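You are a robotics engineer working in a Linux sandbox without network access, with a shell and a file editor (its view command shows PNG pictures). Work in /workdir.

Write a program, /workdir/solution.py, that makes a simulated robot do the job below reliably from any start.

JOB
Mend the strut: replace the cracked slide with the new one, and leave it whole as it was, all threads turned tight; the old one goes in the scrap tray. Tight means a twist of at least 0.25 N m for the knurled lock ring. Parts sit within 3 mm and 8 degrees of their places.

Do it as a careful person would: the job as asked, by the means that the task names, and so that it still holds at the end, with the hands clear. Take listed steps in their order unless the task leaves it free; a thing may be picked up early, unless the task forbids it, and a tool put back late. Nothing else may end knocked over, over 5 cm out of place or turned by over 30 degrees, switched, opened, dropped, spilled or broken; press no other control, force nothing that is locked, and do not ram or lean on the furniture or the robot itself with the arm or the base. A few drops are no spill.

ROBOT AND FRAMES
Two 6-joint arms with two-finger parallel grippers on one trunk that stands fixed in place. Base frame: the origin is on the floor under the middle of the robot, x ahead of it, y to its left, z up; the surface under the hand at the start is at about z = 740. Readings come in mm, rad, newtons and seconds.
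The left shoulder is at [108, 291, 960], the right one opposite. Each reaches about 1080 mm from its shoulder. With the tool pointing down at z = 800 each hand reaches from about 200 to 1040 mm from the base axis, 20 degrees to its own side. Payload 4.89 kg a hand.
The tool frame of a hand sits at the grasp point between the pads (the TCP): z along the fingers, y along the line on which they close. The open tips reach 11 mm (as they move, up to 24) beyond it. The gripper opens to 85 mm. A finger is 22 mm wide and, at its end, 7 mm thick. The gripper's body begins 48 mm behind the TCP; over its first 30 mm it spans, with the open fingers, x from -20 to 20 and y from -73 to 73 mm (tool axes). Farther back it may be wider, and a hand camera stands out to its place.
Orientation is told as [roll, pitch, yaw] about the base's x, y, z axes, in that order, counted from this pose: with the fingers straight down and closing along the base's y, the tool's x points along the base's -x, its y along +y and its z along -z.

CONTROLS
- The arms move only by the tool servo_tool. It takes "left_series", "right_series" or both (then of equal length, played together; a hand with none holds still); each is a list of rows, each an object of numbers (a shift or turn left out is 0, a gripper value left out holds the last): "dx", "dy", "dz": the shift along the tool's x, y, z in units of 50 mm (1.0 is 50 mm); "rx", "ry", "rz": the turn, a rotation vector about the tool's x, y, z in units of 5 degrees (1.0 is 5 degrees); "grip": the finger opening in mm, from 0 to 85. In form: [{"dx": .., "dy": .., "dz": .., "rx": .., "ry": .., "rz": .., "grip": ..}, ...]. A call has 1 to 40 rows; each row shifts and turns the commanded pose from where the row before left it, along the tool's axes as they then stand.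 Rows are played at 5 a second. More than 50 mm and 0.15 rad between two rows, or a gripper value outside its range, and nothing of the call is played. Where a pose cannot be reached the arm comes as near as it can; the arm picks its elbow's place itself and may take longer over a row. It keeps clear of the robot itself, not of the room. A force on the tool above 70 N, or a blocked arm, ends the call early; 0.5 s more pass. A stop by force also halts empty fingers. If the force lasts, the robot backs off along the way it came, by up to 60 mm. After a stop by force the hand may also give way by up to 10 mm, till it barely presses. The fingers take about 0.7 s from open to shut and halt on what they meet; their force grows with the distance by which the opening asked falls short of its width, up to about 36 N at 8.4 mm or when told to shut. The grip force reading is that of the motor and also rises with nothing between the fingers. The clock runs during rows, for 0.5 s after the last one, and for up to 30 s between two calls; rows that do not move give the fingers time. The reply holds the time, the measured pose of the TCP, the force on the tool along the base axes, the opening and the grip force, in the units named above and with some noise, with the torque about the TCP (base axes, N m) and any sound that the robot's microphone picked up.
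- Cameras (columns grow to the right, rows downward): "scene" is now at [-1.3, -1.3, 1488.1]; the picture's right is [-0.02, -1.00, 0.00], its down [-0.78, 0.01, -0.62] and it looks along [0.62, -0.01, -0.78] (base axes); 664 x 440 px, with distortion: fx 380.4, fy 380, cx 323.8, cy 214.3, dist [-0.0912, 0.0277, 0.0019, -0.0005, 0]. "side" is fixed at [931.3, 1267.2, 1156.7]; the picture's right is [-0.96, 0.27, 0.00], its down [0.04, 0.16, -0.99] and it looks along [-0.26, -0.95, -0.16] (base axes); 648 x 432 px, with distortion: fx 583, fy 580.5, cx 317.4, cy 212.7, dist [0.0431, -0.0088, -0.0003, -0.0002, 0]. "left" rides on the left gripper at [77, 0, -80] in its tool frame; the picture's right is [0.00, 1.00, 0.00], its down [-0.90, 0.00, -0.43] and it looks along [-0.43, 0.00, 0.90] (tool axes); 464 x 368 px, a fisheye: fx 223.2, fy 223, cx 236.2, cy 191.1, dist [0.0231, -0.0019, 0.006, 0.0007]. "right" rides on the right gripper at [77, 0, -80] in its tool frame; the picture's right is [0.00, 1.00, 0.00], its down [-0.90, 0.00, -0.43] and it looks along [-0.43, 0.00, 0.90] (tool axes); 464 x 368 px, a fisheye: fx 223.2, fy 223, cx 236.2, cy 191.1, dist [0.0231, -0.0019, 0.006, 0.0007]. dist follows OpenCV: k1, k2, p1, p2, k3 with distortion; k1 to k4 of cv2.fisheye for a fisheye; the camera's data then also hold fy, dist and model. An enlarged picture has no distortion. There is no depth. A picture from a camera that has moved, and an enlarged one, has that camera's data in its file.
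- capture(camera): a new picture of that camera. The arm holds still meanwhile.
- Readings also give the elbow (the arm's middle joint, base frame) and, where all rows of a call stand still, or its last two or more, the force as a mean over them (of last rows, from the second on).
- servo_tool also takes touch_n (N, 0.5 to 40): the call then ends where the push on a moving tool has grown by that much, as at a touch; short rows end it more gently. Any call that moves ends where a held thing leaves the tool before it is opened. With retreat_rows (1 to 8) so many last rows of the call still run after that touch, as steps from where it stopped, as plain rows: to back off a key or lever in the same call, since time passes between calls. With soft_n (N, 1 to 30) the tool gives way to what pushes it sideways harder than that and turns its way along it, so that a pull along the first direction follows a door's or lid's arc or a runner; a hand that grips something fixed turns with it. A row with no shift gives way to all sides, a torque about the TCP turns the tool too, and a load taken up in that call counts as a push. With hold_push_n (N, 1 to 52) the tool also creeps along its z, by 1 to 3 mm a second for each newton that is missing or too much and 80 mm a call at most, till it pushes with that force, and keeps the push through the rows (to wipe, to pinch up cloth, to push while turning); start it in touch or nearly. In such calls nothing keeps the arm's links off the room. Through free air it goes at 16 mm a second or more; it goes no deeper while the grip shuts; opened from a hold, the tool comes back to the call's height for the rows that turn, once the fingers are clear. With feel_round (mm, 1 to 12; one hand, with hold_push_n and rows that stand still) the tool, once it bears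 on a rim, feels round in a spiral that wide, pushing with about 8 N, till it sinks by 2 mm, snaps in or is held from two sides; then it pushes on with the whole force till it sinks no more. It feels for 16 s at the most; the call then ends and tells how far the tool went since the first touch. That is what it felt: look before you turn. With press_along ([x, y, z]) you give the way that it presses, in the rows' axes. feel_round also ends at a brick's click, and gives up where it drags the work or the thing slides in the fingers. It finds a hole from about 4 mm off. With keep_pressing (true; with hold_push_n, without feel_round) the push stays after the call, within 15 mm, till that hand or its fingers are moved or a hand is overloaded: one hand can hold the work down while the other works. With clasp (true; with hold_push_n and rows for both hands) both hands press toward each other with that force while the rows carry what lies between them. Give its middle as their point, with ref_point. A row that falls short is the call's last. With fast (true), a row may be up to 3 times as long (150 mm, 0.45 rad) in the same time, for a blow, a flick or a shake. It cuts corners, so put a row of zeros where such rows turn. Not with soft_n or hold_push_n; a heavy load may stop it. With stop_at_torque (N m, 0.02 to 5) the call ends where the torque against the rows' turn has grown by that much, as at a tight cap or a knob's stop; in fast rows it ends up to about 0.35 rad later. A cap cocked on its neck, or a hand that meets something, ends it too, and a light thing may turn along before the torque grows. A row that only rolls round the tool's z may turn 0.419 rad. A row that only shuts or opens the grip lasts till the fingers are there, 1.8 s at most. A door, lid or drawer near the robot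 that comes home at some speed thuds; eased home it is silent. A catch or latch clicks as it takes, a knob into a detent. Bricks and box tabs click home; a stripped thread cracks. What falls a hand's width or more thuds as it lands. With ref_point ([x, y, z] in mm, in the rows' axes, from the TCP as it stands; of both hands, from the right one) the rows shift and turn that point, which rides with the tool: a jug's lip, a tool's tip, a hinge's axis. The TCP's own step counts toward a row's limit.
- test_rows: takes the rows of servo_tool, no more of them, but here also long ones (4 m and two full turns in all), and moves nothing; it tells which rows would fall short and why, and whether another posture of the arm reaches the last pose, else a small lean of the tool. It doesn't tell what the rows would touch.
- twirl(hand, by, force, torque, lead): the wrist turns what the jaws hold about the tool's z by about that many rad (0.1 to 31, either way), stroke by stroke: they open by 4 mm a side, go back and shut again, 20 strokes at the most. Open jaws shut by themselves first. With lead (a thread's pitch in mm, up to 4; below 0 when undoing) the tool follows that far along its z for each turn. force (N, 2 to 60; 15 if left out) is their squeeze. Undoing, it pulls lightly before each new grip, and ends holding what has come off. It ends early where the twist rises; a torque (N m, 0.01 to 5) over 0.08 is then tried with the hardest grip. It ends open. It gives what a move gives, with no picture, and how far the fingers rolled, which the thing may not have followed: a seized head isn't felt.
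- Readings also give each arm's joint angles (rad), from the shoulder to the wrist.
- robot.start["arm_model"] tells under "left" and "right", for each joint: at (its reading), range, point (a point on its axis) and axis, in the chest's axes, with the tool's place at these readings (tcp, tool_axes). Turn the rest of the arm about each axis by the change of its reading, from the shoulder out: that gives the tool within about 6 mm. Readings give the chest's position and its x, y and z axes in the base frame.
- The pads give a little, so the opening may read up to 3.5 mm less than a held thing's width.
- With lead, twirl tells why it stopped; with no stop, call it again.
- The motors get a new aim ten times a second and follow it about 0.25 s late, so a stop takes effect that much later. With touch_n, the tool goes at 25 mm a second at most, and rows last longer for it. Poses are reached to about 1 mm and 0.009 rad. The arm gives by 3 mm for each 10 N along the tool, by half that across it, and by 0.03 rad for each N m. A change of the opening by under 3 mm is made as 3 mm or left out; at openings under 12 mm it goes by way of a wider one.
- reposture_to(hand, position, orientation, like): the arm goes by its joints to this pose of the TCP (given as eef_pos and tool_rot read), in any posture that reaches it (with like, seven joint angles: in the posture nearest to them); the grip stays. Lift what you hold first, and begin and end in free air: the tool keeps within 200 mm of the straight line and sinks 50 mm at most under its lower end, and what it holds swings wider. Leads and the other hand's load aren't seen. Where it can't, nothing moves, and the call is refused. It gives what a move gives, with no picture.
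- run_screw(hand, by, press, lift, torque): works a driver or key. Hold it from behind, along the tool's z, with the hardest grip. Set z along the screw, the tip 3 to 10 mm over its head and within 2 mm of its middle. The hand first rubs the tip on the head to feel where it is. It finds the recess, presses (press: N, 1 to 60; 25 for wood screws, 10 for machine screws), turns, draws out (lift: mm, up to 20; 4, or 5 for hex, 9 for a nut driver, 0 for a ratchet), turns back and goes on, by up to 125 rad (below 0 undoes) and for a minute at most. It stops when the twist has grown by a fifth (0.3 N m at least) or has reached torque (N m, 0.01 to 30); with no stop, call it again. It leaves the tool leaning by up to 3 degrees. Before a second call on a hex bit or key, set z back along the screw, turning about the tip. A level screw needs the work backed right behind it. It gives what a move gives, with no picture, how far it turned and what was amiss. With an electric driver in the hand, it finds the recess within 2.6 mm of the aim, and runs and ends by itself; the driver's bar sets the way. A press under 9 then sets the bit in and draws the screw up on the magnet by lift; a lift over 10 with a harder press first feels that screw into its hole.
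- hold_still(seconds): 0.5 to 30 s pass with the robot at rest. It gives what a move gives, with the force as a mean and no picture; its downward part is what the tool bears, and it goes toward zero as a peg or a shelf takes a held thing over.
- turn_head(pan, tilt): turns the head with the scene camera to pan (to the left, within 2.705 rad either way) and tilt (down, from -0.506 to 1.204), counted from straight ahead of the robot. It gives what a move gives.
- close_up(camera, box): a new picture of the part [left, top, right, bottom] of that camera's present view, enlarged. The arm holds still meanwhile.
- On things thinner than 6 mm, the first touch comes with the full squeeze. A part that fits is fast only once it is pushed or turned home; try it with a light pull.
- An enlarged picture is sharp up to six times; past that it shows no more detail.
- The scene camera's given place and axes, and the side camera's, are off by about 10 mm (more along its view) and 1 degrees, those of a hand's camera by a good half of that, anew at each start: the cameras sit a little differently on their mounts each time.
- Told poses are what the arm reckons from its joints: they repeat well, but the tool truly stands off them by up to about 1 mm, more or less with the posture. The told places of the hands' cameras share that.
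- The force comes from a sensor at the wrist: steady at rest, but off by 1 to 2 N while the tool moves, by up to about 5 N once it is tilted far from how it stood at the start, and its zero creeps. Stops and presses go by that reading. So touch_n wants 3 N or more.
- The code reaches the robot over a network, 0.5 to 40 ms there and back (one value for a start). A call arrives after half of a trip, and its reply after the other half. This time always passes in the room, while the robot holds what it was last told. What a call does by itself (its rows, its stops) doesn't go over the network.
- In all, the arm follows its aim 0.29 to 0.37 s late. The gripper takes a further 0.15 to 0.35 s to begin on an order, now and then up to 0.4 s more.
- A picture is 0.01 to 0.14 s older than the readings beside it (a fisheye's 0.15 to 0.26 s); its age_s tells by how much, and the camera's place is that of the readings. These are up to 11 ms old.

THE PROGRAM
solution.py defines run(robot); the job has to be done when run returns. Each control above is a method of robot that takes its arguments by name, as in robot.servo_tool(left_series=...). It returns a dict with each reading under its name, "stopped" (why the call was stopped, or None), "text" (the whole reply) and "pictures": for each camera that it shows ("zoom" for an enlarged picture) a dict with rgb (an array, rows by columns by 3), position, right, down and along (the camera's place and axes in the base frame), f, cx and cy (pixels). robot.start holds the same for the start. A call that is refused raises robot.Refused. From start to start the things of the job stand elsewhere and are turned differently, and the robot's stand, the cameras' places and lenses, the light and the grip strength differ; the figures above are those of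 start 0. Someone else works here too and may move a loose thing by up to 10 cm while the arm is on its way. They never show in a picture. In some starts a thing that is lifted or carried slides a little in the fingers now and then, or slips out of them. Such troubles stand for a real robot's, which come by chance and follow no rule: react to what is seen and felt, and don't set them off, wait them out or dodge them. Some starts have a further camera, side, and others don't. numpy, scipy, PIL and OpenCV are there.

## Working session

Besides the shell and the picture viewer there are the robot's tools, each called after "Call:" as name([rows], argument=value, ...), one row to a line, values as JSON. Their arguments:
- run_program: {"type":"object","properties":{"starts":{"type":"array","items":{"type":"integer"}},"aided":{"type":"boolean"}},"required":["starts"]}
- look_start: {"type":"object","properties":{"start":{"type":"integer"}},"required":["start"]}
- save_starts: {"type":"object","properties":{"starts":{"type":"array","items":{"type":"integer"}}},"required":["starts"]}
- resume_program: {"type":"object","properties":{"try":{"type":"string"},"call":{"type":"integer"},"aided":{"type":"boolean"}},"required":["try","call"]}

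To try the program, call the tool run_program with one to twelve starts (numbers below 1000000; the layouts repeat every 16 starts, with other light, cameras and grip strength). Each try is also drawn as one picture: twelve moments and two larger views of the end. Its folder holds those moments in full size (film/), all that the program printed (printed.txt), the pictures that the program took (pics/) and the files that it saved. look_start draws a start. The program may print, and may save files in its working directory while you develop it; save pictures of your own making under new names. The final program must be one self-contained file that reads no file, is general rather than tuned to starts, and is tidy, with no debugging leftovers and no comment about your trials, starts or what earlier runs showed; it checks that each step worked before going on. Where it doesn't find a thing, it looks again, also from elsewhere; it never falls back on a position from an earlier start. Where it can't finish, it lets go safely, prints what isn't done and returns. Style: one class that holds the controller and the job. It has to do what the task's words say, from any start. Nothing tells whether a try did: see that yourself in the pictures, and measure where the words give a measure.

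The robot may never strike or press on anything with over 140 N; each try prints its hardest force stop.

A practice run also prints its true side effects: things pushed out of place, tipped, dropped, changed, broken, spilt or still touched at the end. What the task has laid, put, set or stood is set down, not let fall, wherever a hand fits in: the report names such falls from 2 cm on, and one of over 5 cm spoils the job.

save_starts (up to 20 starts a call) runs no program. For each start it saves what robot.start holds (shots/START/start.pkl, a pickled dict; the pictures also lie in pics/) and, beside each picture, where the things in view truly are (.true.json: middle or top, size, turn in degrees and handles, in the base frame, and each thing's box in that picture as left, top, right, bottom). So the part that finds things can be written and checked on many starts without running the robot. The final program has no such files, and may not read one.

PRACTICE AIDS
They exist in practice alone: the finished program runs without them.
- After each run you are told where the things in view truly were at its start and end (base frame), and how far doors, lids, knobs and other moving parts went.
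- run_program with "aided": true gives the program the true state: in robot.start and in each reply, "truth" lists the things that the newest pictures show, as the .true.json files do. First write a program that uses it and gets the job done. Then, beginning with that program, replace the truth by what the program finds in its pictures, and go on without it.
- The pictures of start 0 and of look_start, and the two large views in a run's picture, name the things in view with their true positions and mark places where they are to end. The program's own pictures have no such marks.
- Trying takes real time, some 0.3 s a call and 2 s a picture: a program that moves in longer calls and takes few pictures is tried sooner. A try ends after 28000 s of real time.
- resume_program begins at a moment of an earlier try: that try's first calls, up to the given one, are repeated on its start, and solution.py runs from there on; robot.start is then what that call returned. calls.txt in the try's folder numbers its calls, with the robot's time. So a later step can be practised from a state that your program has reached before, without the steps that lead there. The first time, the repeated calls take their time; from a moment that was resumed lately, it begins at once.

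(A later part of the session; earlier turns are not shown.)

View /workdir/view/a.png

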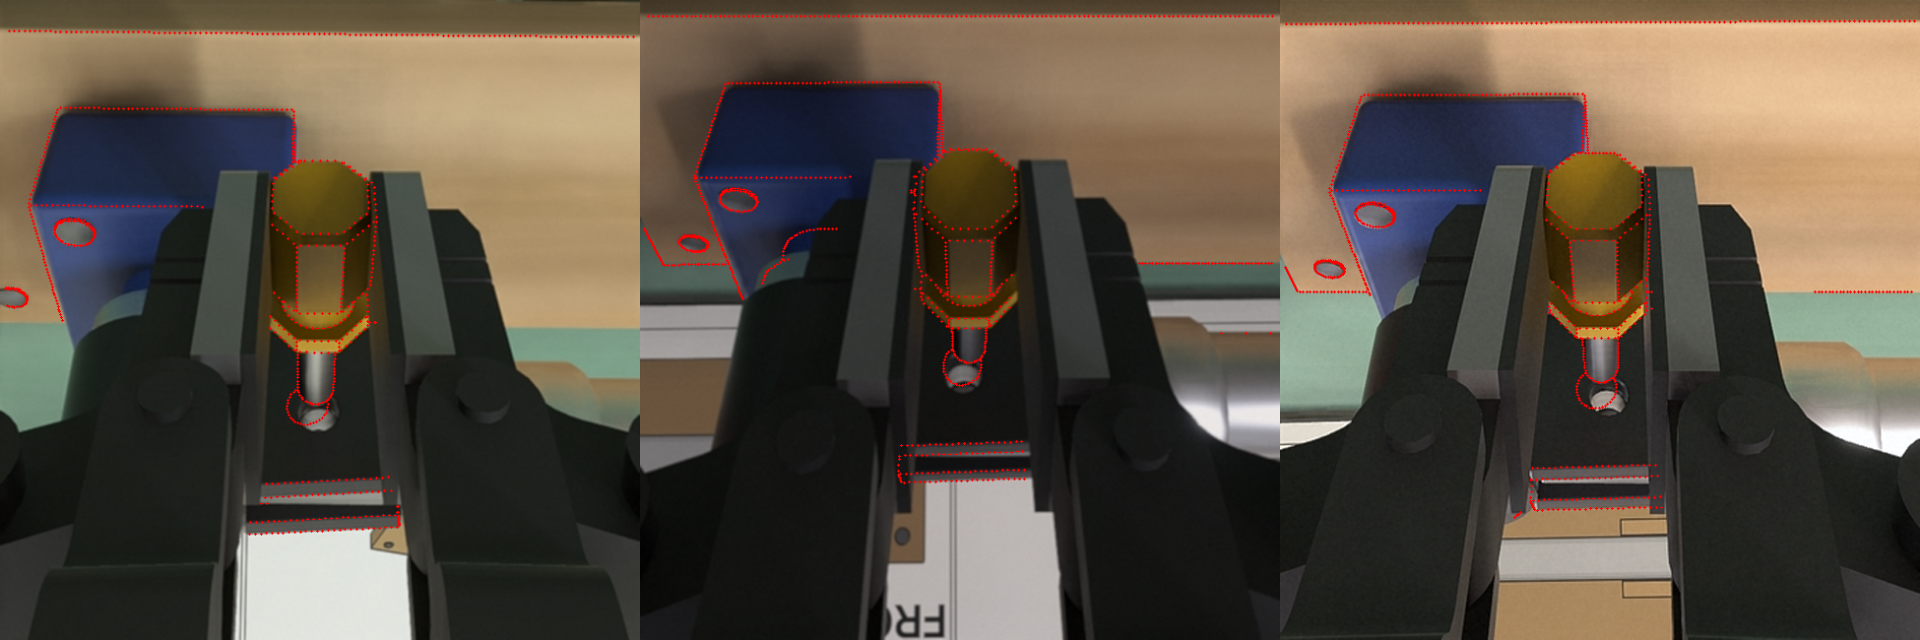

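```bash
cd /workdir && wc -l src/* && cat mk.sh
```

```text
  122 src/a_geometry.py
  238 src/b_vision.py
  244 src/c_models.py
  238 src/d_motion.py
  103 src/e_survey.py
  400 src/f_parts.py
  354 src/g_job.py
   10 src/h_run.py
 1709 total
#!/bin/bash
# ./mk.sh [dev files]: builds solution.py from src/ plus dev files
cat src/*.py "$@" > solution.py
```

```bash
cd /workdir && cat src/a_geometry* src/b_vision* src/c_models*
```

```text
"""Mend the strut: swap the cracked slide for the new one and put the strut together again.

Lengths are in mm, poses are 4 x 4 matrices. The strut's frame has its origin on the bench under
the post, x along the brace tube and z up; the pin's knob is on its +y side.
"""
from collections import Counter, namedtuple
from functools import lru_cache
from itertools import groupby, islice, product

import cv2
import numpy as np
from numpy.linalg import inv, norm
from scipy.spatial import ConvexHull
from scipy.spatial.transform import Rotation

Shape = namedtuple("Shape", "points tangents faces sharp solids")
Solid = namedtuple("Solid", "corners planes centre radius")
Part = namedtuple("Part", "colour middle size spot rests fitting loose")
Grasp = namedtuple("Grasp", "pose width")

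UP = np.array([0.0, 0.0, 1.0])
STILL = np.zeros((1, 3))  # a list of shifts that moves nothing


# ---------------------------------------------------------------- geometry

def frame(shift=(0, 0, 0), yaw=0, pitch=0, roll=0):
    pose = np.eye(4)
    pose[:3, :3] = Rotation.from_euler("xyz", [roll, pitch, yaw], degrees=True).as_matrix()
    pose[:3, 3] = shift
    return pose


def twist(step):
    """The pose of a shift step[:3] with a rotation vector step[3:]."""
    pose = np.eye(4)
    pose[:3, :3] = Rotation.from_rotvec(step[3:]).as_matrix()
    pose[:3, 3] = step[:3]
    return pose


def untwist(pose):
    return np.r_[pose[:3, 3], Rotation.from_matrix(pose[:3, :3]).as_rotvec()]


def apply(pose, points):
    return np.asarray(points, float) @ pose[:3, :3].T + pose[:3, 3]


def yaw_of(pose):
    return np.degrees(np.arctan2(pose[1, 0], pose[0, 0]))


def turned(pose, point, axis, degrees):
    """The pose turned about an axis through a point."""
    return frame(point) @ twist(np.r_[0, 0, 0, np.radians(degrees) * axis]) @ frame(-point) @ pose


def angle_between(a, b):
    return np.degrees(np.arctan2(norm(np.cross(a, b)), a @ b))


def best(matches):
    """The (score, pose) with the highest score."""
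    return max(matches, key=lambda match: match[0])


def box(xs, ys, zs):
    return np.array(list(product(xs, ys, zs)), float)


def lathe(profile, axis=2, at=(0, 0, 0), sides=40):
    """Corners of a convex body of revolution; the profile lists (radius, place along the axis)."""
    angles = (np.arange(sides) + 0.5) * 2 * np.pi / sides
    rings = [np.c_[r * np.cos(angles), r * np.sin(angles), np.full(sides, h)] for r, h in profile]
    return np.roll(np.vstack(rings), axis + 1, axis=1) + at


def rod(radius, low, high, **where):
    return lathe([(radius, low), (radius, high)], **where)


def shape(*bodies, spacing=1.0, most=400):
    """A union of convex bodies, with points sampled along all their edges, at most so many on each."""
    points, tangents, faces, solids = [], [], [], []
    for corners in bodies:
        hull = ConvexHull(corners)
        normals = hull.equations[:, :3]
        for i, (simplex, neighbours) in enumerate(zip(hull.simplices, hull.neighbors)):
            for k, j in enumerate(neighbours):
                if j > i and normals[i] @ normals[j] < 0.9999:
                    a, b = corners[np.delete(simplex, k)]
                    count = min(max(1, round(norm(b - a) / spacing)), most)
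                    points.append(a + np.outer((np.arange(count) + 0.5) / count, b - a))
                    tangents += [(b - a) / norm(b - a)] * count
                    faces += [normals[[i, j]]] * count
        centre = corners.mean(0)
        solids.append(Solid(corners, np.unique(hull.equations.round(5), axis=0), centre,
                            norm(corners - centre, axis=1).max()))
    faces = np.array(faces)
    sharp = (faces[:, 0] * faces[:, 1]).sum(1) < 0.8
    return Shape(np.vstack(points), np.array(tangents), faces, sharp, solids)


def hidden(points, eye, things):
    """Which points the (shape, pose) things hide from the eye."""
    mask = np.zeros(len(points), bool)
    for body, pose in things:
        back = inv(pose)
        start = apply(back, points)
        rays = apply(back, eye) - start
        reach = norm(rays, axis=1)
        rays /= reach[:, None]
        for solid in body.solids:
            near = np.flatnonzero(~mask & (norm(np.cross(solid.centre - start, rays), axis=1) < solid.radius))
            slope = rays[near] @ solid.planes[:, :3].T
            height = start[near] @ solid.planes[:, :3].T + solid.planes[:, 3] + 0.02
            cut = -height / np.where(np.abs(slope) < 1e-9, 1e-9, slope)
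            enter = np.where(slope < 0, cut, 0).max(1, initial=0)
            leave = np.minimum(np.where(slope >= 0, cut, np.inf).min(1, initial=np.inf), reach[near])
            mask[near] = leave > enter
    return mask


# ---------------------------------------------------------------- vision

BINS = 12


def project(lens, points):
    """Pixels of points given in a camera's own frame."""
    x, y, z = np.moveaxis(points, -1, 0)
    if lens.get("model") == "fisheye":
        off = np.hypot(x, y) + 1e-9
        angle = np.arctan2(off, z)
        gain = angle * np.polyval([*lens["dist"][::-1], 1], np.minimum(angle, 1.6) ** 2) / off
        a, b = x * gain, y * gain
    else:
        a, b = x / np.maximum(z, 1), y / np.maximum(z, 1)
        if "dist" in lens:
            k1, k2, p1, p2, k3 = lens["dist"]
            r2 = np.minimum(a * a + b * b, 4)
            gain = np.polyval([k3, k2, k1, 1], r2)
            a, b = (a * gain + 2 * p1 * a * b + p2 * (r2 + 2 * a * a),
                    b * gain + 2 * p2 * a * b + p1 * (r2 + 2 * b * b))
    return np.stack([lens["cx"] + lens["f"] * a, lens["cy"] + lens.get("fy", lens["f"]) * b], -1)


def camera_pose(picture):
    pose = np.eye(4)
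    axes = np.c_[picture["right"], picture["down"], picture["along"]]
    pose[:3, :3] = Rotation.from_matrix(axes).as_matrix()
    pose[:3, 3] = picture["position"]
    return pose


def edge_maps(rgb):
    """Edge points to a fraction of a pixel, and per direction the distance to the nearest and its number."""
    image = cv2.GaussianBlur(np.log(rgb.astype(np.float32) + 60), (0, 0), 1.2)
    gx, gy = (cv2.Sobel(image, cv2.CV_32F, k, 1 - k, scale=1 / 8) for k in (1, 0))
    xx, yy, xy = (gx * gx).mean(2), (gy * gy).mean(2), (gx * gy).mean(2)
    strength = np.sqrt((xx + yy + np.hypot(xx - yy, 2 * xy)) / 2)
    angle = np.arctan2(2 * xy, xx - yy) / 2
    cols, rows = np.meshgrid(*(np.arange(n, dtype=np.float32) for n in strength.shape[::-1]))
    far_before, before, after, far_after = (
        cv2.remap(strength, cols + s * np.cos(angle), rows + s * np.sin(angle), cv2.INTER_LINEAR, borderValue=1e3)
        for s in (-3.5, -1, 1, 3.5))
    floor = np.clip(3.5 * np.percentile(strength, 35), 0.009, 0.02)
    ridge = (strength >= before) & (strength > after) & (strength > 1.4 * np.minimum(far_before, far_after) + floor)
    _, chain, facts, _ = cv2.connectedComponentsWithStats(ridge.astype(np.uint8))
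    ridge &= facts[chain, cv2.CC_STAT_AREA] >= 7
    slide = (after - before) / np.maximum(2 * (2 * strength - before - after), 1e-9)
    places = np.dstack([cols + slide * np.cos(angle), rows + slide * np.sin(angle)])
    distances, nearest = [], []
    for k in range(BINS):
        chosen = ridge & (np.abs(np.sin(angle - k * np.pi / BINS)) < 0.3)
        chosen[0, 0] = True
        distance, label = cv2.distanceTransformWithLabels((~chosen).astype(np.uint8), cv2.DIST_L2, 5,
                                                          labelType=cv2.DIST_LABEL_PIXEL)
        distances.append(distance)
        nearest.append(np.flatnonzero(chosen).astype(np.int32)[label - 1])
    return places.reshape(-1, 2), np.array(distances), np.array(nearest)


def outline(view, body, pose, others, most=500):
    """The visible edge points of a posed shape: their numbers and their normals in the picture."""
    eye = view["pose"][:3, 3]
    facing = np.einsum("nfk,nk->nf", body.faces, apply(inv(pose), eye) - body.points) > 0
    index = np.flatnonzero((facing[:, 0] != facing[:, 1]) | (body.sharp & facing[:, 0]))
    to_camera = inv(view["pose"]) @ pose
    pixels = project(view, apply(to_camera, body.points[index]))
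    index = index[((pixels > 3) & (pixels < np.array(view["rgb"].shape[1::-1]) - 4)).all(1)]
    index = index[::len(index) // (2 * most) + 1]
    index = index[~hidden(apply(pose, body.points[index]), eye, [(body, pose), *others, *view["hand"]])]
    ends = [project(view, apply(to_camera, body.points[index] + s * body.tangents[index])) for s in (-0.2, 0.2)]
    along = ends[1] - ends[0]
    length = norm(along, axis=1)
    keep = length > 0.3 * np.median(length) if len(index) else np.zeros(0, bool)
    return index[keep], (along[keep] / length[keep, None])[:, ::-1] * [1, -1]


def lookup(view, pixels, normals, table):
    bins = np.round(np.arctan2(normals[:, 1], normals[:, 0]) * BINS / np.pi).astype(int) % BINS
    cols, rows = np.moveaxis(np.clip(pixels.round(), 0, np.array(table.shape[:0:-1]) - 1).astype(int), -1, 0)
    return table[bins, rows, cols]


def edge_scores(views, body, pose, others, shifts, slack, colour=None, most=120):
    """For each shift of the pose, the share of its outline that has an edge within about slack mm, by that colour."""
    total, count = np.zeros(len(shifts)), 0
    for view in views:
        index, normals = outline(view, body, pose, others, most)
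        back = inv(view["pose"])
        points = apply(back @ pose, body.points[index])
        width = np.maximum(slack * view["f"] / norm(points, axis=1), 1.5)
        pixels = project(view, points + (shifts @ back[:3, :3].T)[:, None])
        hits = np.exp(-0.5 * (lookup(view, pixels, normals, view["edges"][1]) / width) ** 2)
        if colour:
            hits *= 0.3 + 0.7 * lookup(view, pixels, normals, spread_colour(view, colour))
        total += hits.sum(1)
        count += len(index)
    return total / max(count, 20)


def refine(views, body, pose, others, spread, pivot, slack=2.0, mount_spread=np.zeros(6)):
    """Draws a shape's outline onto the edges in the views.

    spread tells how far the pose may be off along and about the axes of the pivot (mm, rad), mount_spread the
    same for the camera on its mount. Returns the pose and the correction of the mount.
    """
    scale = np.r_[spread, mount_spread]
    state = np.zeros(12)
    lever = inv(pivot) @ pose
    for width in np.geomspace(slack, 0.25, 6):
        posed = [dict(view, pose=view["pose"] @ twist(state[6:])) for view in views]
        outlines = [outline(view, body, pivot @ twist(state[:6]) @ lever, others) for view in posed]
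        for _ in range(3):
            matrix, vector = np.eye(12), -state / np.maximum(scale, 1e-9)
            for view, (index, normals) in zip(views, outlines):
                to_camera = inv(view["pose"] @ twist(state[6:])) @ pivot @ twist(state[:6])
                own = apply(lever, body.points[index])
                points = apply(to_camera, own)
                pixels = project(view, points)
                found = view["edges"][0][lookup(view, pixels, normals, view["edges"][2])]
                per_mm = view["f"] / norm(points, axis=1)
                miss = norm(found - pixels, axis=1) / np.maximum(width * per_mm, 1.2)
                weight = np.exp(-0.25 * miss ** 2) / np.maximum(0.6 * per_mm, 1.5) / np.sqrt(1 + len(index) / 200)
                pull = np.stack([((project(view, points + 0.01 * e) - pixels) * normals).sum(1) / 0.01
                                 for e in np.eye(3)], 1)
                own_pull = pull @ to_camera[:3, :3]
                rows = np.c_[own_pull, np.cross(own, own_pull), -pull, -np.cross(points, pull)]
                rows *= scale * weight[:, None]
                matrix += rows.T @ rows
                vector += rows.T @ (weight * ((found - pixels) * normals).sum(1))
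            state += scale * np.linalg.solve(matrix, vector)
    return pivot @ twist(state[:6]) @ lever, twist(state[6:])


def balance(rgb):
    """The gains that give the green bench mat its usual colour in a camera's pictures."""
    pixels = cv2.blur(rgb, (3, 3)).reshape(-1, 3).astype(float)
    light = pixels.sum(1)
    r, g, b = pixels.T / (light + 30)
    green = (g - r > 0.035) & (g - b > 0.005) & (light > 120)
    if green.sum() < 500:
        return np.ones(3)
    lit = green & (np.abs(light / np.percentile(light[green], 65) - 1) < 0.1)
    return [105, 129, 116] / np.median(pixels[lit], axis=0)


def colours(view):
    """How much each pixel looks like each kind of surface, from 0 to 1."""
    if "colours" in view:
        return view["colours"]
    image = cv2.GaussianBlur((view["rgb"] * view["gain"]).astype(np.float32), (0, 0), 0.7)
    r, g, b = np.moveaxis(image, 2, 0) / (image.sum(2) + 30)
    light = image.sum(2) / 350

    def over(value, level, blur=0.04):
        return np.clip((value - level) / blur + 0.5, 0, 1)

    green = over(g - r, 0.03, 0.03) * over(g - b, -0.005, 0.03)
    plain = (1 - green) * over(0.09, np.maximum(np.abs(r - b), np.abs(r - g)))
    view["colours"] = {
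        "mat": green * over(light, 0.25, 0.1),
        "wood": over(r - b, 0.08) * over(r - g, 0.02) * over(0.17, r - g) * over(0.17, g - b),
        "gold": over(g - b, 0.15) * over(r - g, -0.02),
        "blue": over(b - r, 0.11) * over(b - g, 0.07),
        "red": over(r - g, 0.2, 0.08) * over(0.08, g - b),
        "pale": plain * over(light, 0.8, 0.3),
        "grey": plain * over(light, 0.45, 0.2),
        "dark": np.maximum(over(0.27, light, 0.1), plain * over(0.8, light, 0.2)) * over(0.1, np.abs(r - b))}
    view["colours"]["ground"] = np.maximum(view["colours"]["mat"], view["colours"]["red"])
    return view["colours"]


def spread_colour(view, colour):
    """A table for lookup that tells where a colour is within about a millimetre."""
    size = 2 * max(2, round(view["f"] / 160)) + 1
    near = cv2.dilate(colours(view)[colour], np.ones((size, size), np.uint8))
    return np.broadcast_to(near, (BINS, *near.shape))


def unoccluded(view, things):
    """A mask of the picture without the things, the gripper and a fisheye's black corners."""
    mask = np.ones(view["rgb"].shape[:2], np.uint8)
    for body, pose in [*view["hand"], *things]:
        for solid in body.solids:
            corners = solid.corners if len(solid.corners) > 16 else (solid.corners[:, None] + solid.corners) / 2
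            seen = apply(inv(view["pose"]) @ pose, corners.reshape(-1, 3))
            if (seen[:, 2] > 0).any():
                pixels = np.clip(project(view, seen[seen[:, 2] > 0]), -4e3, 4e3).astype(np.int32)
                cv2.fillConvexPoly(mask, cv2.convexHull(pixels), 0)
    if view.get("model") == "fisheye":
        rows, cols = np.indices(mask.shape)
        mask[np.hypot(cols - view["cx"], rows - view["cy"]) > 1.03 * view["f"]] = 0
    return mask.astype(np.float32)


def colour_at(views, colour, grid, things=()):
    """For each view and place of the grid how much it shows that colour there; NaN where the place is out of sight."""
    layers = []
    for view in views:
< truncated 43 characters >d)
        pixels = np.where(seen[..., 2:] > 20, project(view, seen), -9).astype(np.float32)
        value, valid = (cv2.remap(image, pixels, None, cv2.INTER_LINEAR)
                        for image in (colours(view)[colour], unoccluded(view, things)))
        layers.append(np.where(valid > 0.99, value, np.nan))
    return np.array(layers)


def seen_mean(values):
    return np.nansum(values, 0) / np.maximum(np.isfinite(values).sum(0), 1)


def plane_grid(centre, reach, cell):
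    steps = np.arange(-(reach // cell), reach // cell + 1) * cell
    return np.stack(np.meshgrid(steps, steps, [0], indexing="ij"), -1)[:, :, 0] + np.asarray(centre, float)


def sweep(views, pattern, centre, reach, yaws, cell=5, keep=1, things=()):
    """The likeliest (score, pose) of a pattern on the bench. It lists (colour, height, places) that belong to a thing."""
    pad = int(max(norm(places, axis=1).max() for _, _, places in pattern) / cell) + 1
    grid = plane_grid(centre, reach + pad * cell, cell)
    size = len(grid) - 2 * pad
    maps = [seen_mean(colour_at(views, colour, grid + [0, 0, height], things)) for colour, height, _ in pattern]
    scores, best_yaw = np.zeros((size, size)), np.zeros((size, size))
    for yaw in yaws:
        score = np.ones((size, size))
        for layer, (_, _, places) in zip(maps, pattern):
            offsets = np.round(places @ frame(yaw=yaw)[:2, :2].T / cell).astype(int) + pad
            score *= 0.1 + sum(layer[i:i + size, j:j + size] for i, j in offsets) / len(offsets)
        best_yaw[score > scores] = yaw
        scores = np.maximum(scores, score)
    grid, found = grid[pad:-pad, pad:-pad], []
    for _ in range(keep):
        top = np.unravel_index(scores.argmax(), scores.shape)
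        found.append((scores[top] ** (1 / len(pattern)) - 0.1, frame(grid[top], best_yaw[top])))
        scores[norm(grid - grid[top], axis=2) < 35] = 0
    return found


# ---------------------------------------------------------------- the things

BENCH = 740
FAR_EDGE = -340  # of the bench, in the strut's frame; the arms stay on this side of it
SEATS = {"stand": (0, 0, 0), "old slide": (0, 0, 52), "new slide": (0, 0, 52), "tube": (30, 0, 68),
         "pin": (30, 0, 68), "spacer": (0, 0, 82), "collar": (0, 0, 104), "ring": (0, 0, 118), "cap": (0, 0, 140)}
SLIDE = [rod(16.8, 0, 30), rod(12.5, -0.1, 30.1), *[rod(3.6, y, y + 5.05, axis=1, at=(30, 0, 16)) for y in (-9.65, 4.6)],
         box((16.8, 43.9), (4.7, 9.55), (0.5, 29.3)), box((16.8, 43.9), (-9.55, -4.7), (0.5, 29.3)),
         box((16.8, 44), (-9.4, 9.4), (0.4, 6.5))]
BODIES = {
    "stand": [box((-60, 260), (-50, 50), (0, 11.8)), box((-24.5, 24.5), (-29.6, 29.6), (12, 38)),
              rod(11, 38, 158.5), lathe([(11, 158.5), (9, 162.3)]), rod(14, 46, 52),
              box((180, 238.6), (-19.7, 19.7), (12, 57)), box((231, 238.6), (-19.7, 19.7), (57, 71.8)),
              box((180, 230.8), (12, 19.7), (57, 69)), box((180, 230.8), (-19.7, -12), (57, 69)),
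              *[rod(4, 11.8, 12.2, at=(x, y, 0)) for x in (-48, 248) for y in (-38, 38)],
              *[rod(3.8, 38, 38.5, at=(x, y, 0)) for x in (-17, 17) for y in (-22, 22)]],
    "old slide": SLIDE,
    "new slide": SLIDE,
    "tube": [box((-11.8, 17), (-3.85, 3.85), (-9.9, 9.9)), lathe([(11, 17), (13.8, 21), (13.8, 46), (11, 50)], axis=0),
             rod(11, 50, 200, axis=0), rod(3.5, -4, 4, axis=1)],
    "pin": [lathe([(1.6, -15), (3, -13), (3, 10)], axis=1), rod(8.1, 10, 13.1, axis=1, sides=8),
            rod(5.5, 13.1, 20, axis=1), lathe([(8.1, 20), (8.1, 35.1), (7, 36.2)], axis=1, sides=8)],
    "spacer": [lathe([(14.6, 0), (15.1, 1.5), (15.1, 20.8), (14.6, 22.3)]), rod(12.4, -0.1, 22.4)],
    "collar": [rod(15.5, 0, 14), rod(12.5, -0.1, 14.1), box((-36, -15.5), (-2.9, 2.9), (0.3, 13.7))],
    "ring": [rod(18.4, 0, 16), rod(12.5, -0.1, 16.1)],
    "cap": [rod(15.35, 0, 25), lathe([(15.35, 25), (11, 29.2)]), box((-9.6, 9.6), (-3.9, 3.9), (29.2, 54))],
    "tray": [box((-75, 75), (-60, 60), (0, 4)), *[box((-75, 75), (y, y + 3), (0, 30)) for y in (-60, 57)],
             *[box((x, x + 3), (-60, 60), (0, 30)) for x in (-75, 72)]],
    "leaflet": [np.vstack([box((-210, 210), (0, -193), [0]), box((-210, 210), (-140, -193), [265])])],
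}
SHAPES = {name: shape(*bodies, spacing=1 if name not in ("tray", "leaflet") else 3) for name, bodies in BODIES.items()}
SHAPES["tube"] = shape(*BODIES["tube"], most=30)  # its polished shaft mirrors the mat and must not outweigh the tongue
STACK = ["old slide", "tube", "pin", "spacer", "collar", "ring", "cap"]
MENDED = ["new slide", *STACK[1:]]
WHOLE = shape(*[corners + SEATS[name] for name in ["stand", *STACK] for corners in BODIES[name]])
UPRIGHTS = shape(*BODIES["stand"][1:])


def places(xs, ys):
    return np.array(list(product(xs, ys)), float)


def circle(radius, count=12):
    return rod(radius, 0, 0, sides=count)[:count, :2]


PATTERNS = {
    "stand": [("blue", 34, places((-19, 0, 19), (-23, 23))), ("gold", 126, circle(9, 6)), ("dark", 160, circle(6, 6)),
              ("wood", 12, places((-48, 70, 110, 150, 200, 248), (-40, 40))),
              ("mat", 0, np.vstack([places(range(-40, 260, 50), (-68, 68)), places((-80, 285), (-30, 0, 30))]))],
    "tray": [("red", 28, np.vstack([places((-70, 70), range(-50, 51, 25)), places(range(-50, 51, 25), (-55, 55))])),
             ("red", 5, places((-40, 0, 40), (-25, 25))),
             ("mat", 20, np.vstack([places((-92, 92), (-40, 0, 40)), places((-50, 0, 50), (-77, 77))]))],
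    "leaflet": [("pale", 10, places(range(-200, 201, 25), [-5])), ("pale", 130, places((-202, -105, 0, 105, 202), [-66])),
                ("pale", 255, places(range(-200, 201, 25), [-129])), ("mat", 0, places(range(-200, 201, 25), [14])),
                ("mat", 0, places((-228, 228), (-5, -25)))],
}


# ---------------------------------------------------------------- the arm

DOWN = np.diag([-1.0, 1.0, -1.0, 1.0])


def grasps(point, width, depths, yaws=(0,), pitches=(0,), axis=UP, turns=(0,)):
    """Grasps in a part's frame that pinch the point, so deep between the fingers, also turned about the part's axis."""
    return [Grasp(turned(frame(point, yaw, pitch) @ DOWN @ frame((0, 0, -depth)), np.zeros(3), np.array(axis), turn), width)
            for pitch in pitches for depth in depths for yaw in yaws for turn in turns]


def around(step):
    return sorted(range(-180, 180, step), key=abs)


def both_ways(*yaws):
    return list(dict.fromkeys((sign * yaw + half) % 360 for yaw in yaws for sign in (1, -1) for half in (0, 180)))


def pinches(point, width, yaws=around(20)):
    """Grasps from all sides, for a part that lies the wrong way."""
    return [grasp for depth in (20, 13) for grasp in grasps(point, width, [depth], yaws, around(12))]


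def slide_part(colour):
    return Part(colour, (13, 0, 15), 90, (150, 150), [(0, 0), (9.5, 90), (9.5, -90)],
                grasps((34, 0, 19), 19.2, [12], pitches=(25, 18, 32)),
                pinches((0, 0, 15), 33.6, both_ways(0, 13, 26)) + pinches((13.5, 0, 15), 61, both_ways(90, 78, 66)))


PARTS = {
    "old slide": slide_part("grey"),
    "new slide": slide_part("dark"),
    "tube": Part("pale", (94, 0, 0), 250, (124, 92), [(1, 0)],
                 grasps((62, 0, 0), 22, (15.5, 17.5, 19), pitches=(15, 21, 8), axis=(1, 0, 0), turns=(13, -13)),
                 [grasp for x in (90, 120, 62, 150)
                  for grasp in grasps((x, 0, 0), 22, (15.5, 19), (0, 180), (0, 15, -15), (1, 0, 0), range(-100, 101, 10))]),
    "pin": Part("gold", (0, 14, 0), 80, (-30, 104), [(0, 0), (0, -90)],
                grasps((0, 28, 0), 15.2, [21.5], [-90], (-15, -8, -22)),
                pinches((0, 26, 0), 15.2, (90, -90))),
    "spacer": Part("pale", (0, 0, 11), 70, (-92, 100), [(0, 0), (0, 90)],
                   grasps((0, 0, 16), 29.6, [18.5], around(30)), pinches((0, 0, 11), 29.6)),
    "collar": Part("pale", (-10, 0, 7), 85, (110, 152), [(0, 0), (-20, 90), (-20, -90)],
                   grasps((0, 0, 7), 30.5, [18.5], (0, 180, 30, -30, 150, -150)),
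                   pinches((0, 0, 7), 30.5, both_ways(0, 18, 36)) + pinches((-10, 0, 7), 51.5, both_ways(90, 78))),
    "ring": Part("gold", (0, 0, 8), 70, (40, 152), [(0, 0), (0, 90)],
                 grasps((0, 0, 8), 38, [16.5], around(30)), pinches((0, 0, 8), 38)),
    "cap": Part("dark", (0, 0, 24), 90, (-62, 160), [(0, 0), (0, 90), *[(pitch, 90) for pitch in (30, -30, 60, -60, 90)]],
                grasps((0, 0, 13), 30.5, [13], around(30)), pinches((0, 0, 15), 30.5)),
}
ROUND = ("spacer", "ring")
LENGTHWISE = {"tube": 0, "pin": 1}  # the axis of the parts that lie on their side
SAG = frame(roll=-3.5)  # of the pin in its holes
SKEW = 20       # of the tube to the fork while the tongue's corner finds the slot
POST_TOP = 162
PITCH = 1.5     # of the ring's thread
THREAD = 4      # how far above its seat the ring is free of the thread
UNFAST = {"ring": THREAD, "cap": 3}  # the parts that have to be made fast, and how high they stand before that
TIGHT = 0.36    # N m, with a margin over what the job asks
GAPE = 14       # how much wider than a part the fingers open
LEAN = 38       # how far the hand may lean when it sets a part down
HOVER = 60      # how high above a grasp the hand stops to look
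BEARINGS = (180, 155, 130, 105)  # from the post, for carrying parts up and down beside it
CELL = 2.5      # of the map of the bench
MAP = 560       # how far it reaches from the post
SURE = 0.5      # the share of a part's outline that leaves no doubt
FOUND = 0.3     # the share of a part's outline that has to show


def resting(name, rest):
    """A part's pose when it lies on the plane z = 0 with that (pitch, roll) and has its middle over the origin."""
    pose = frame(pitch=rest[0], roll=rest[1])
    pose[:3, 3] = -apply(pose, PARTS[name].middle)
    pose[2, 3] -= lowest(SHAPES[name], pose)
    return pose


def close_range(name):
    """The middle and the size of the piece of a part that a close picture should show."""
    return ((18, 0, 0), 90) if name == "tube" else (PARTS[name].middle, PARTS[name].size + 10)


def entry(fork, depth, aside=0, skew=0):
    """The tube's pose with the lower half of its tongue so deep in the fork, and its far end above the cradle."""
    return fork @ frame((43.9 - depth, aside, 28), skew, -4) @ frame((11.8, 0, 0))


def finger_reach(width):
    """How far the tips stand out beyond the TCP."""
    return 24.5 - 0.0024 * (width - 10) ** 2


@lru_cache
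def gripper(width):
    tip, half = finger_reach(width), width / 2
    side = [box((-11, 11), (half, half + 7.5), (tip - 37.5, tip)),
            np.vstack([box((-8, 8), (half + 7, half + 11), [tip - 14]), box((-13, 13), (half + 7, half + 22), [tip - 38])]),
            np.vstack([box((-18, 18), (half + 1, half + 28), [tip - 40]), box((-20, 20), (5, 60 + half / 3), [-65])])]
    body = np.vstack([box((-20, 20), (-42, 42), [-48]), box((-38, 38), (-42, 42), (-95, -130))])
    return shape(*side, *[corners * [1, -1, 1] for corners in side], body, spacing=5)


def placing(name, goal, hold, width):
    """The hand's pose for setting a part down at the goal: leaning no further than it may, and off the ground."""
    tool = goal @ inv(hold)
    if name == "tube":
        slant = np.arctan2(tool[:3, 2] @ np.cross(goal[:3, 0], UP), -tool[2, 2])
        tool = turned(tool, goal[:3, 3], goal[:3, 0], np.degrees(slant))
    lean, _ = lean_and_spin(tool)
    if np.degrees(norm(lean)) > LEAN:
        tool = turned(tool, apply(goal, PARTS[name].middle), lean / norm(lean), LEAN - np.degrees(norm(lean)))
    ground, part, hand = (lowest(*thing) for thing in
                          ((SHAPES[name], goal), (SHAPES[name], tool @ hold), (gripper(round(width)), tool)))
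    return frame((ground - min(part, hand - 0.8)) * UP) @ tool


def lowest(body, pose):
    return min(apply(pose, solid.corners)[:, 2].min() for solid in body.solids)


def within(body, pose, points, margin=0):
    """Which points lie over the base plate of a posed shape."""
    plate = body.solids[0].corners
    return np.all(np.abs(apply(inv(pose), points) - plate.mean(0))[..., :2] < np.ptp(plate, axis=0)[:2] / 2 + margin, axis=-1)


def posture(tool, axis, side):
    """The last joint's angle and balls (x, y, z, radius) round the arm's links, or None if the pose is out of reach."""
    tip, along = tool[:3, 3], tool[:3, 2]
    wrist = tip - 242 * along
    x, y = (wrist - axis)[:2]
    if np.hypot(x, y) < 230 or min(norm(tip[:2]), norm(wrist[:2])) < 300:
        return None
    swing = np.arctan2(y, x) + side * np.arcsin(134 / np.hypot(x, y))
    ahead, left = np.array([np.cos(swing), np.sin(swing), 0]), np.array([-np.sin(swing), np.cos(swing), 0])
    link = np.cross(along, left)
    if norm(link) < 0.3:
        return None
    link /= norm(link)
    bend = wrist - 100 * link
    forearm_end = bend + side * 127 * left
    out, up = (forearm_end - axis) @ ahead, forearm_end[2] - axis[2]
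    span = np.hypot(out, up)
    if not 200 < span < 808 or out < 60:
        return None
    rise = np.arctan2(up, out) + np.arccos((425 ** 2 + span ** 2 - 392 ** 2) / (2 * 425 * span))
    elbow = axis + 425 * (np.cos(rise) * ahead + [0, 0, np.sin(rise)])
    centres = np.vstack([np.linspace(elbow, forearm_end, 12), np.linspace(forearm_end + side * 25 * left, bend, 5),
                         np.linspace(bend, wrist, 4), np.linspace(wrist - 20 * along, tip - 140 * along, 4)])
    balls = np.vstack([np.c_[centres, np.full(len(centres), 48)],
                       np.c_[apply(tool, [(83, 0, -96), (55, 0, -108)]), [24, 24]]])
    return np.arctan2(link @ tool[:3, 1], -link @ tool[:3, 0]), balls


def gap(balls, body, pose):
    """The least distance between balls (x, y, z, radius) and a posed shape; it counts up to 40 mm."""
    centres, least = apply(inv(pose), balls[:, :3]), 40.0
    for solid in body.solids:
        near = norm(centres - solid.centre, axis=1) - balls[:, 3] < solid.radius + least
        if near.any():
            heights = (centres[near] @ solid.planes[:, :3].T + solid.planes[:, 3]).max(1)
            least = min(least, (heights - balls[near, 3]).min())
    return least


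def dots(body, pose, most=400):
    """Balls without size along a shape's edges."""
    points = apply(pose, body.points[::len(body.points) // most + 1])
    return np.c_[points, np.zeros(len(points))]


def servo_row(before, after, grip):
    step = untwist(inv(before) @ after)
    row = dict(zip(("dx", "dy", "dz", "rx", "ry", "rz"), np.r_[step[:3] / 50, np.degrees(step[3:]) / 5].round(6).tolist()))
    return row if grip is None else dict(row, grip=float(grip))


def lean_and_spin(tool):
    """A tool's orientation as a turn about the vertical, followed by a lean away from straight down."""
    axis = np.cross([0, 0, -1], tool[:3, 2])
    lean = axis / max(norm(axis), 1e-9) * np.arccos(np.clip(-tool[2, 2], -1, 1))
    upright = twist(np.r_[0, 0, 0, -lean]) @ tool @ DOWN
    return lean, np.arctan2(upright[1, 0], upright[0, 0])
```

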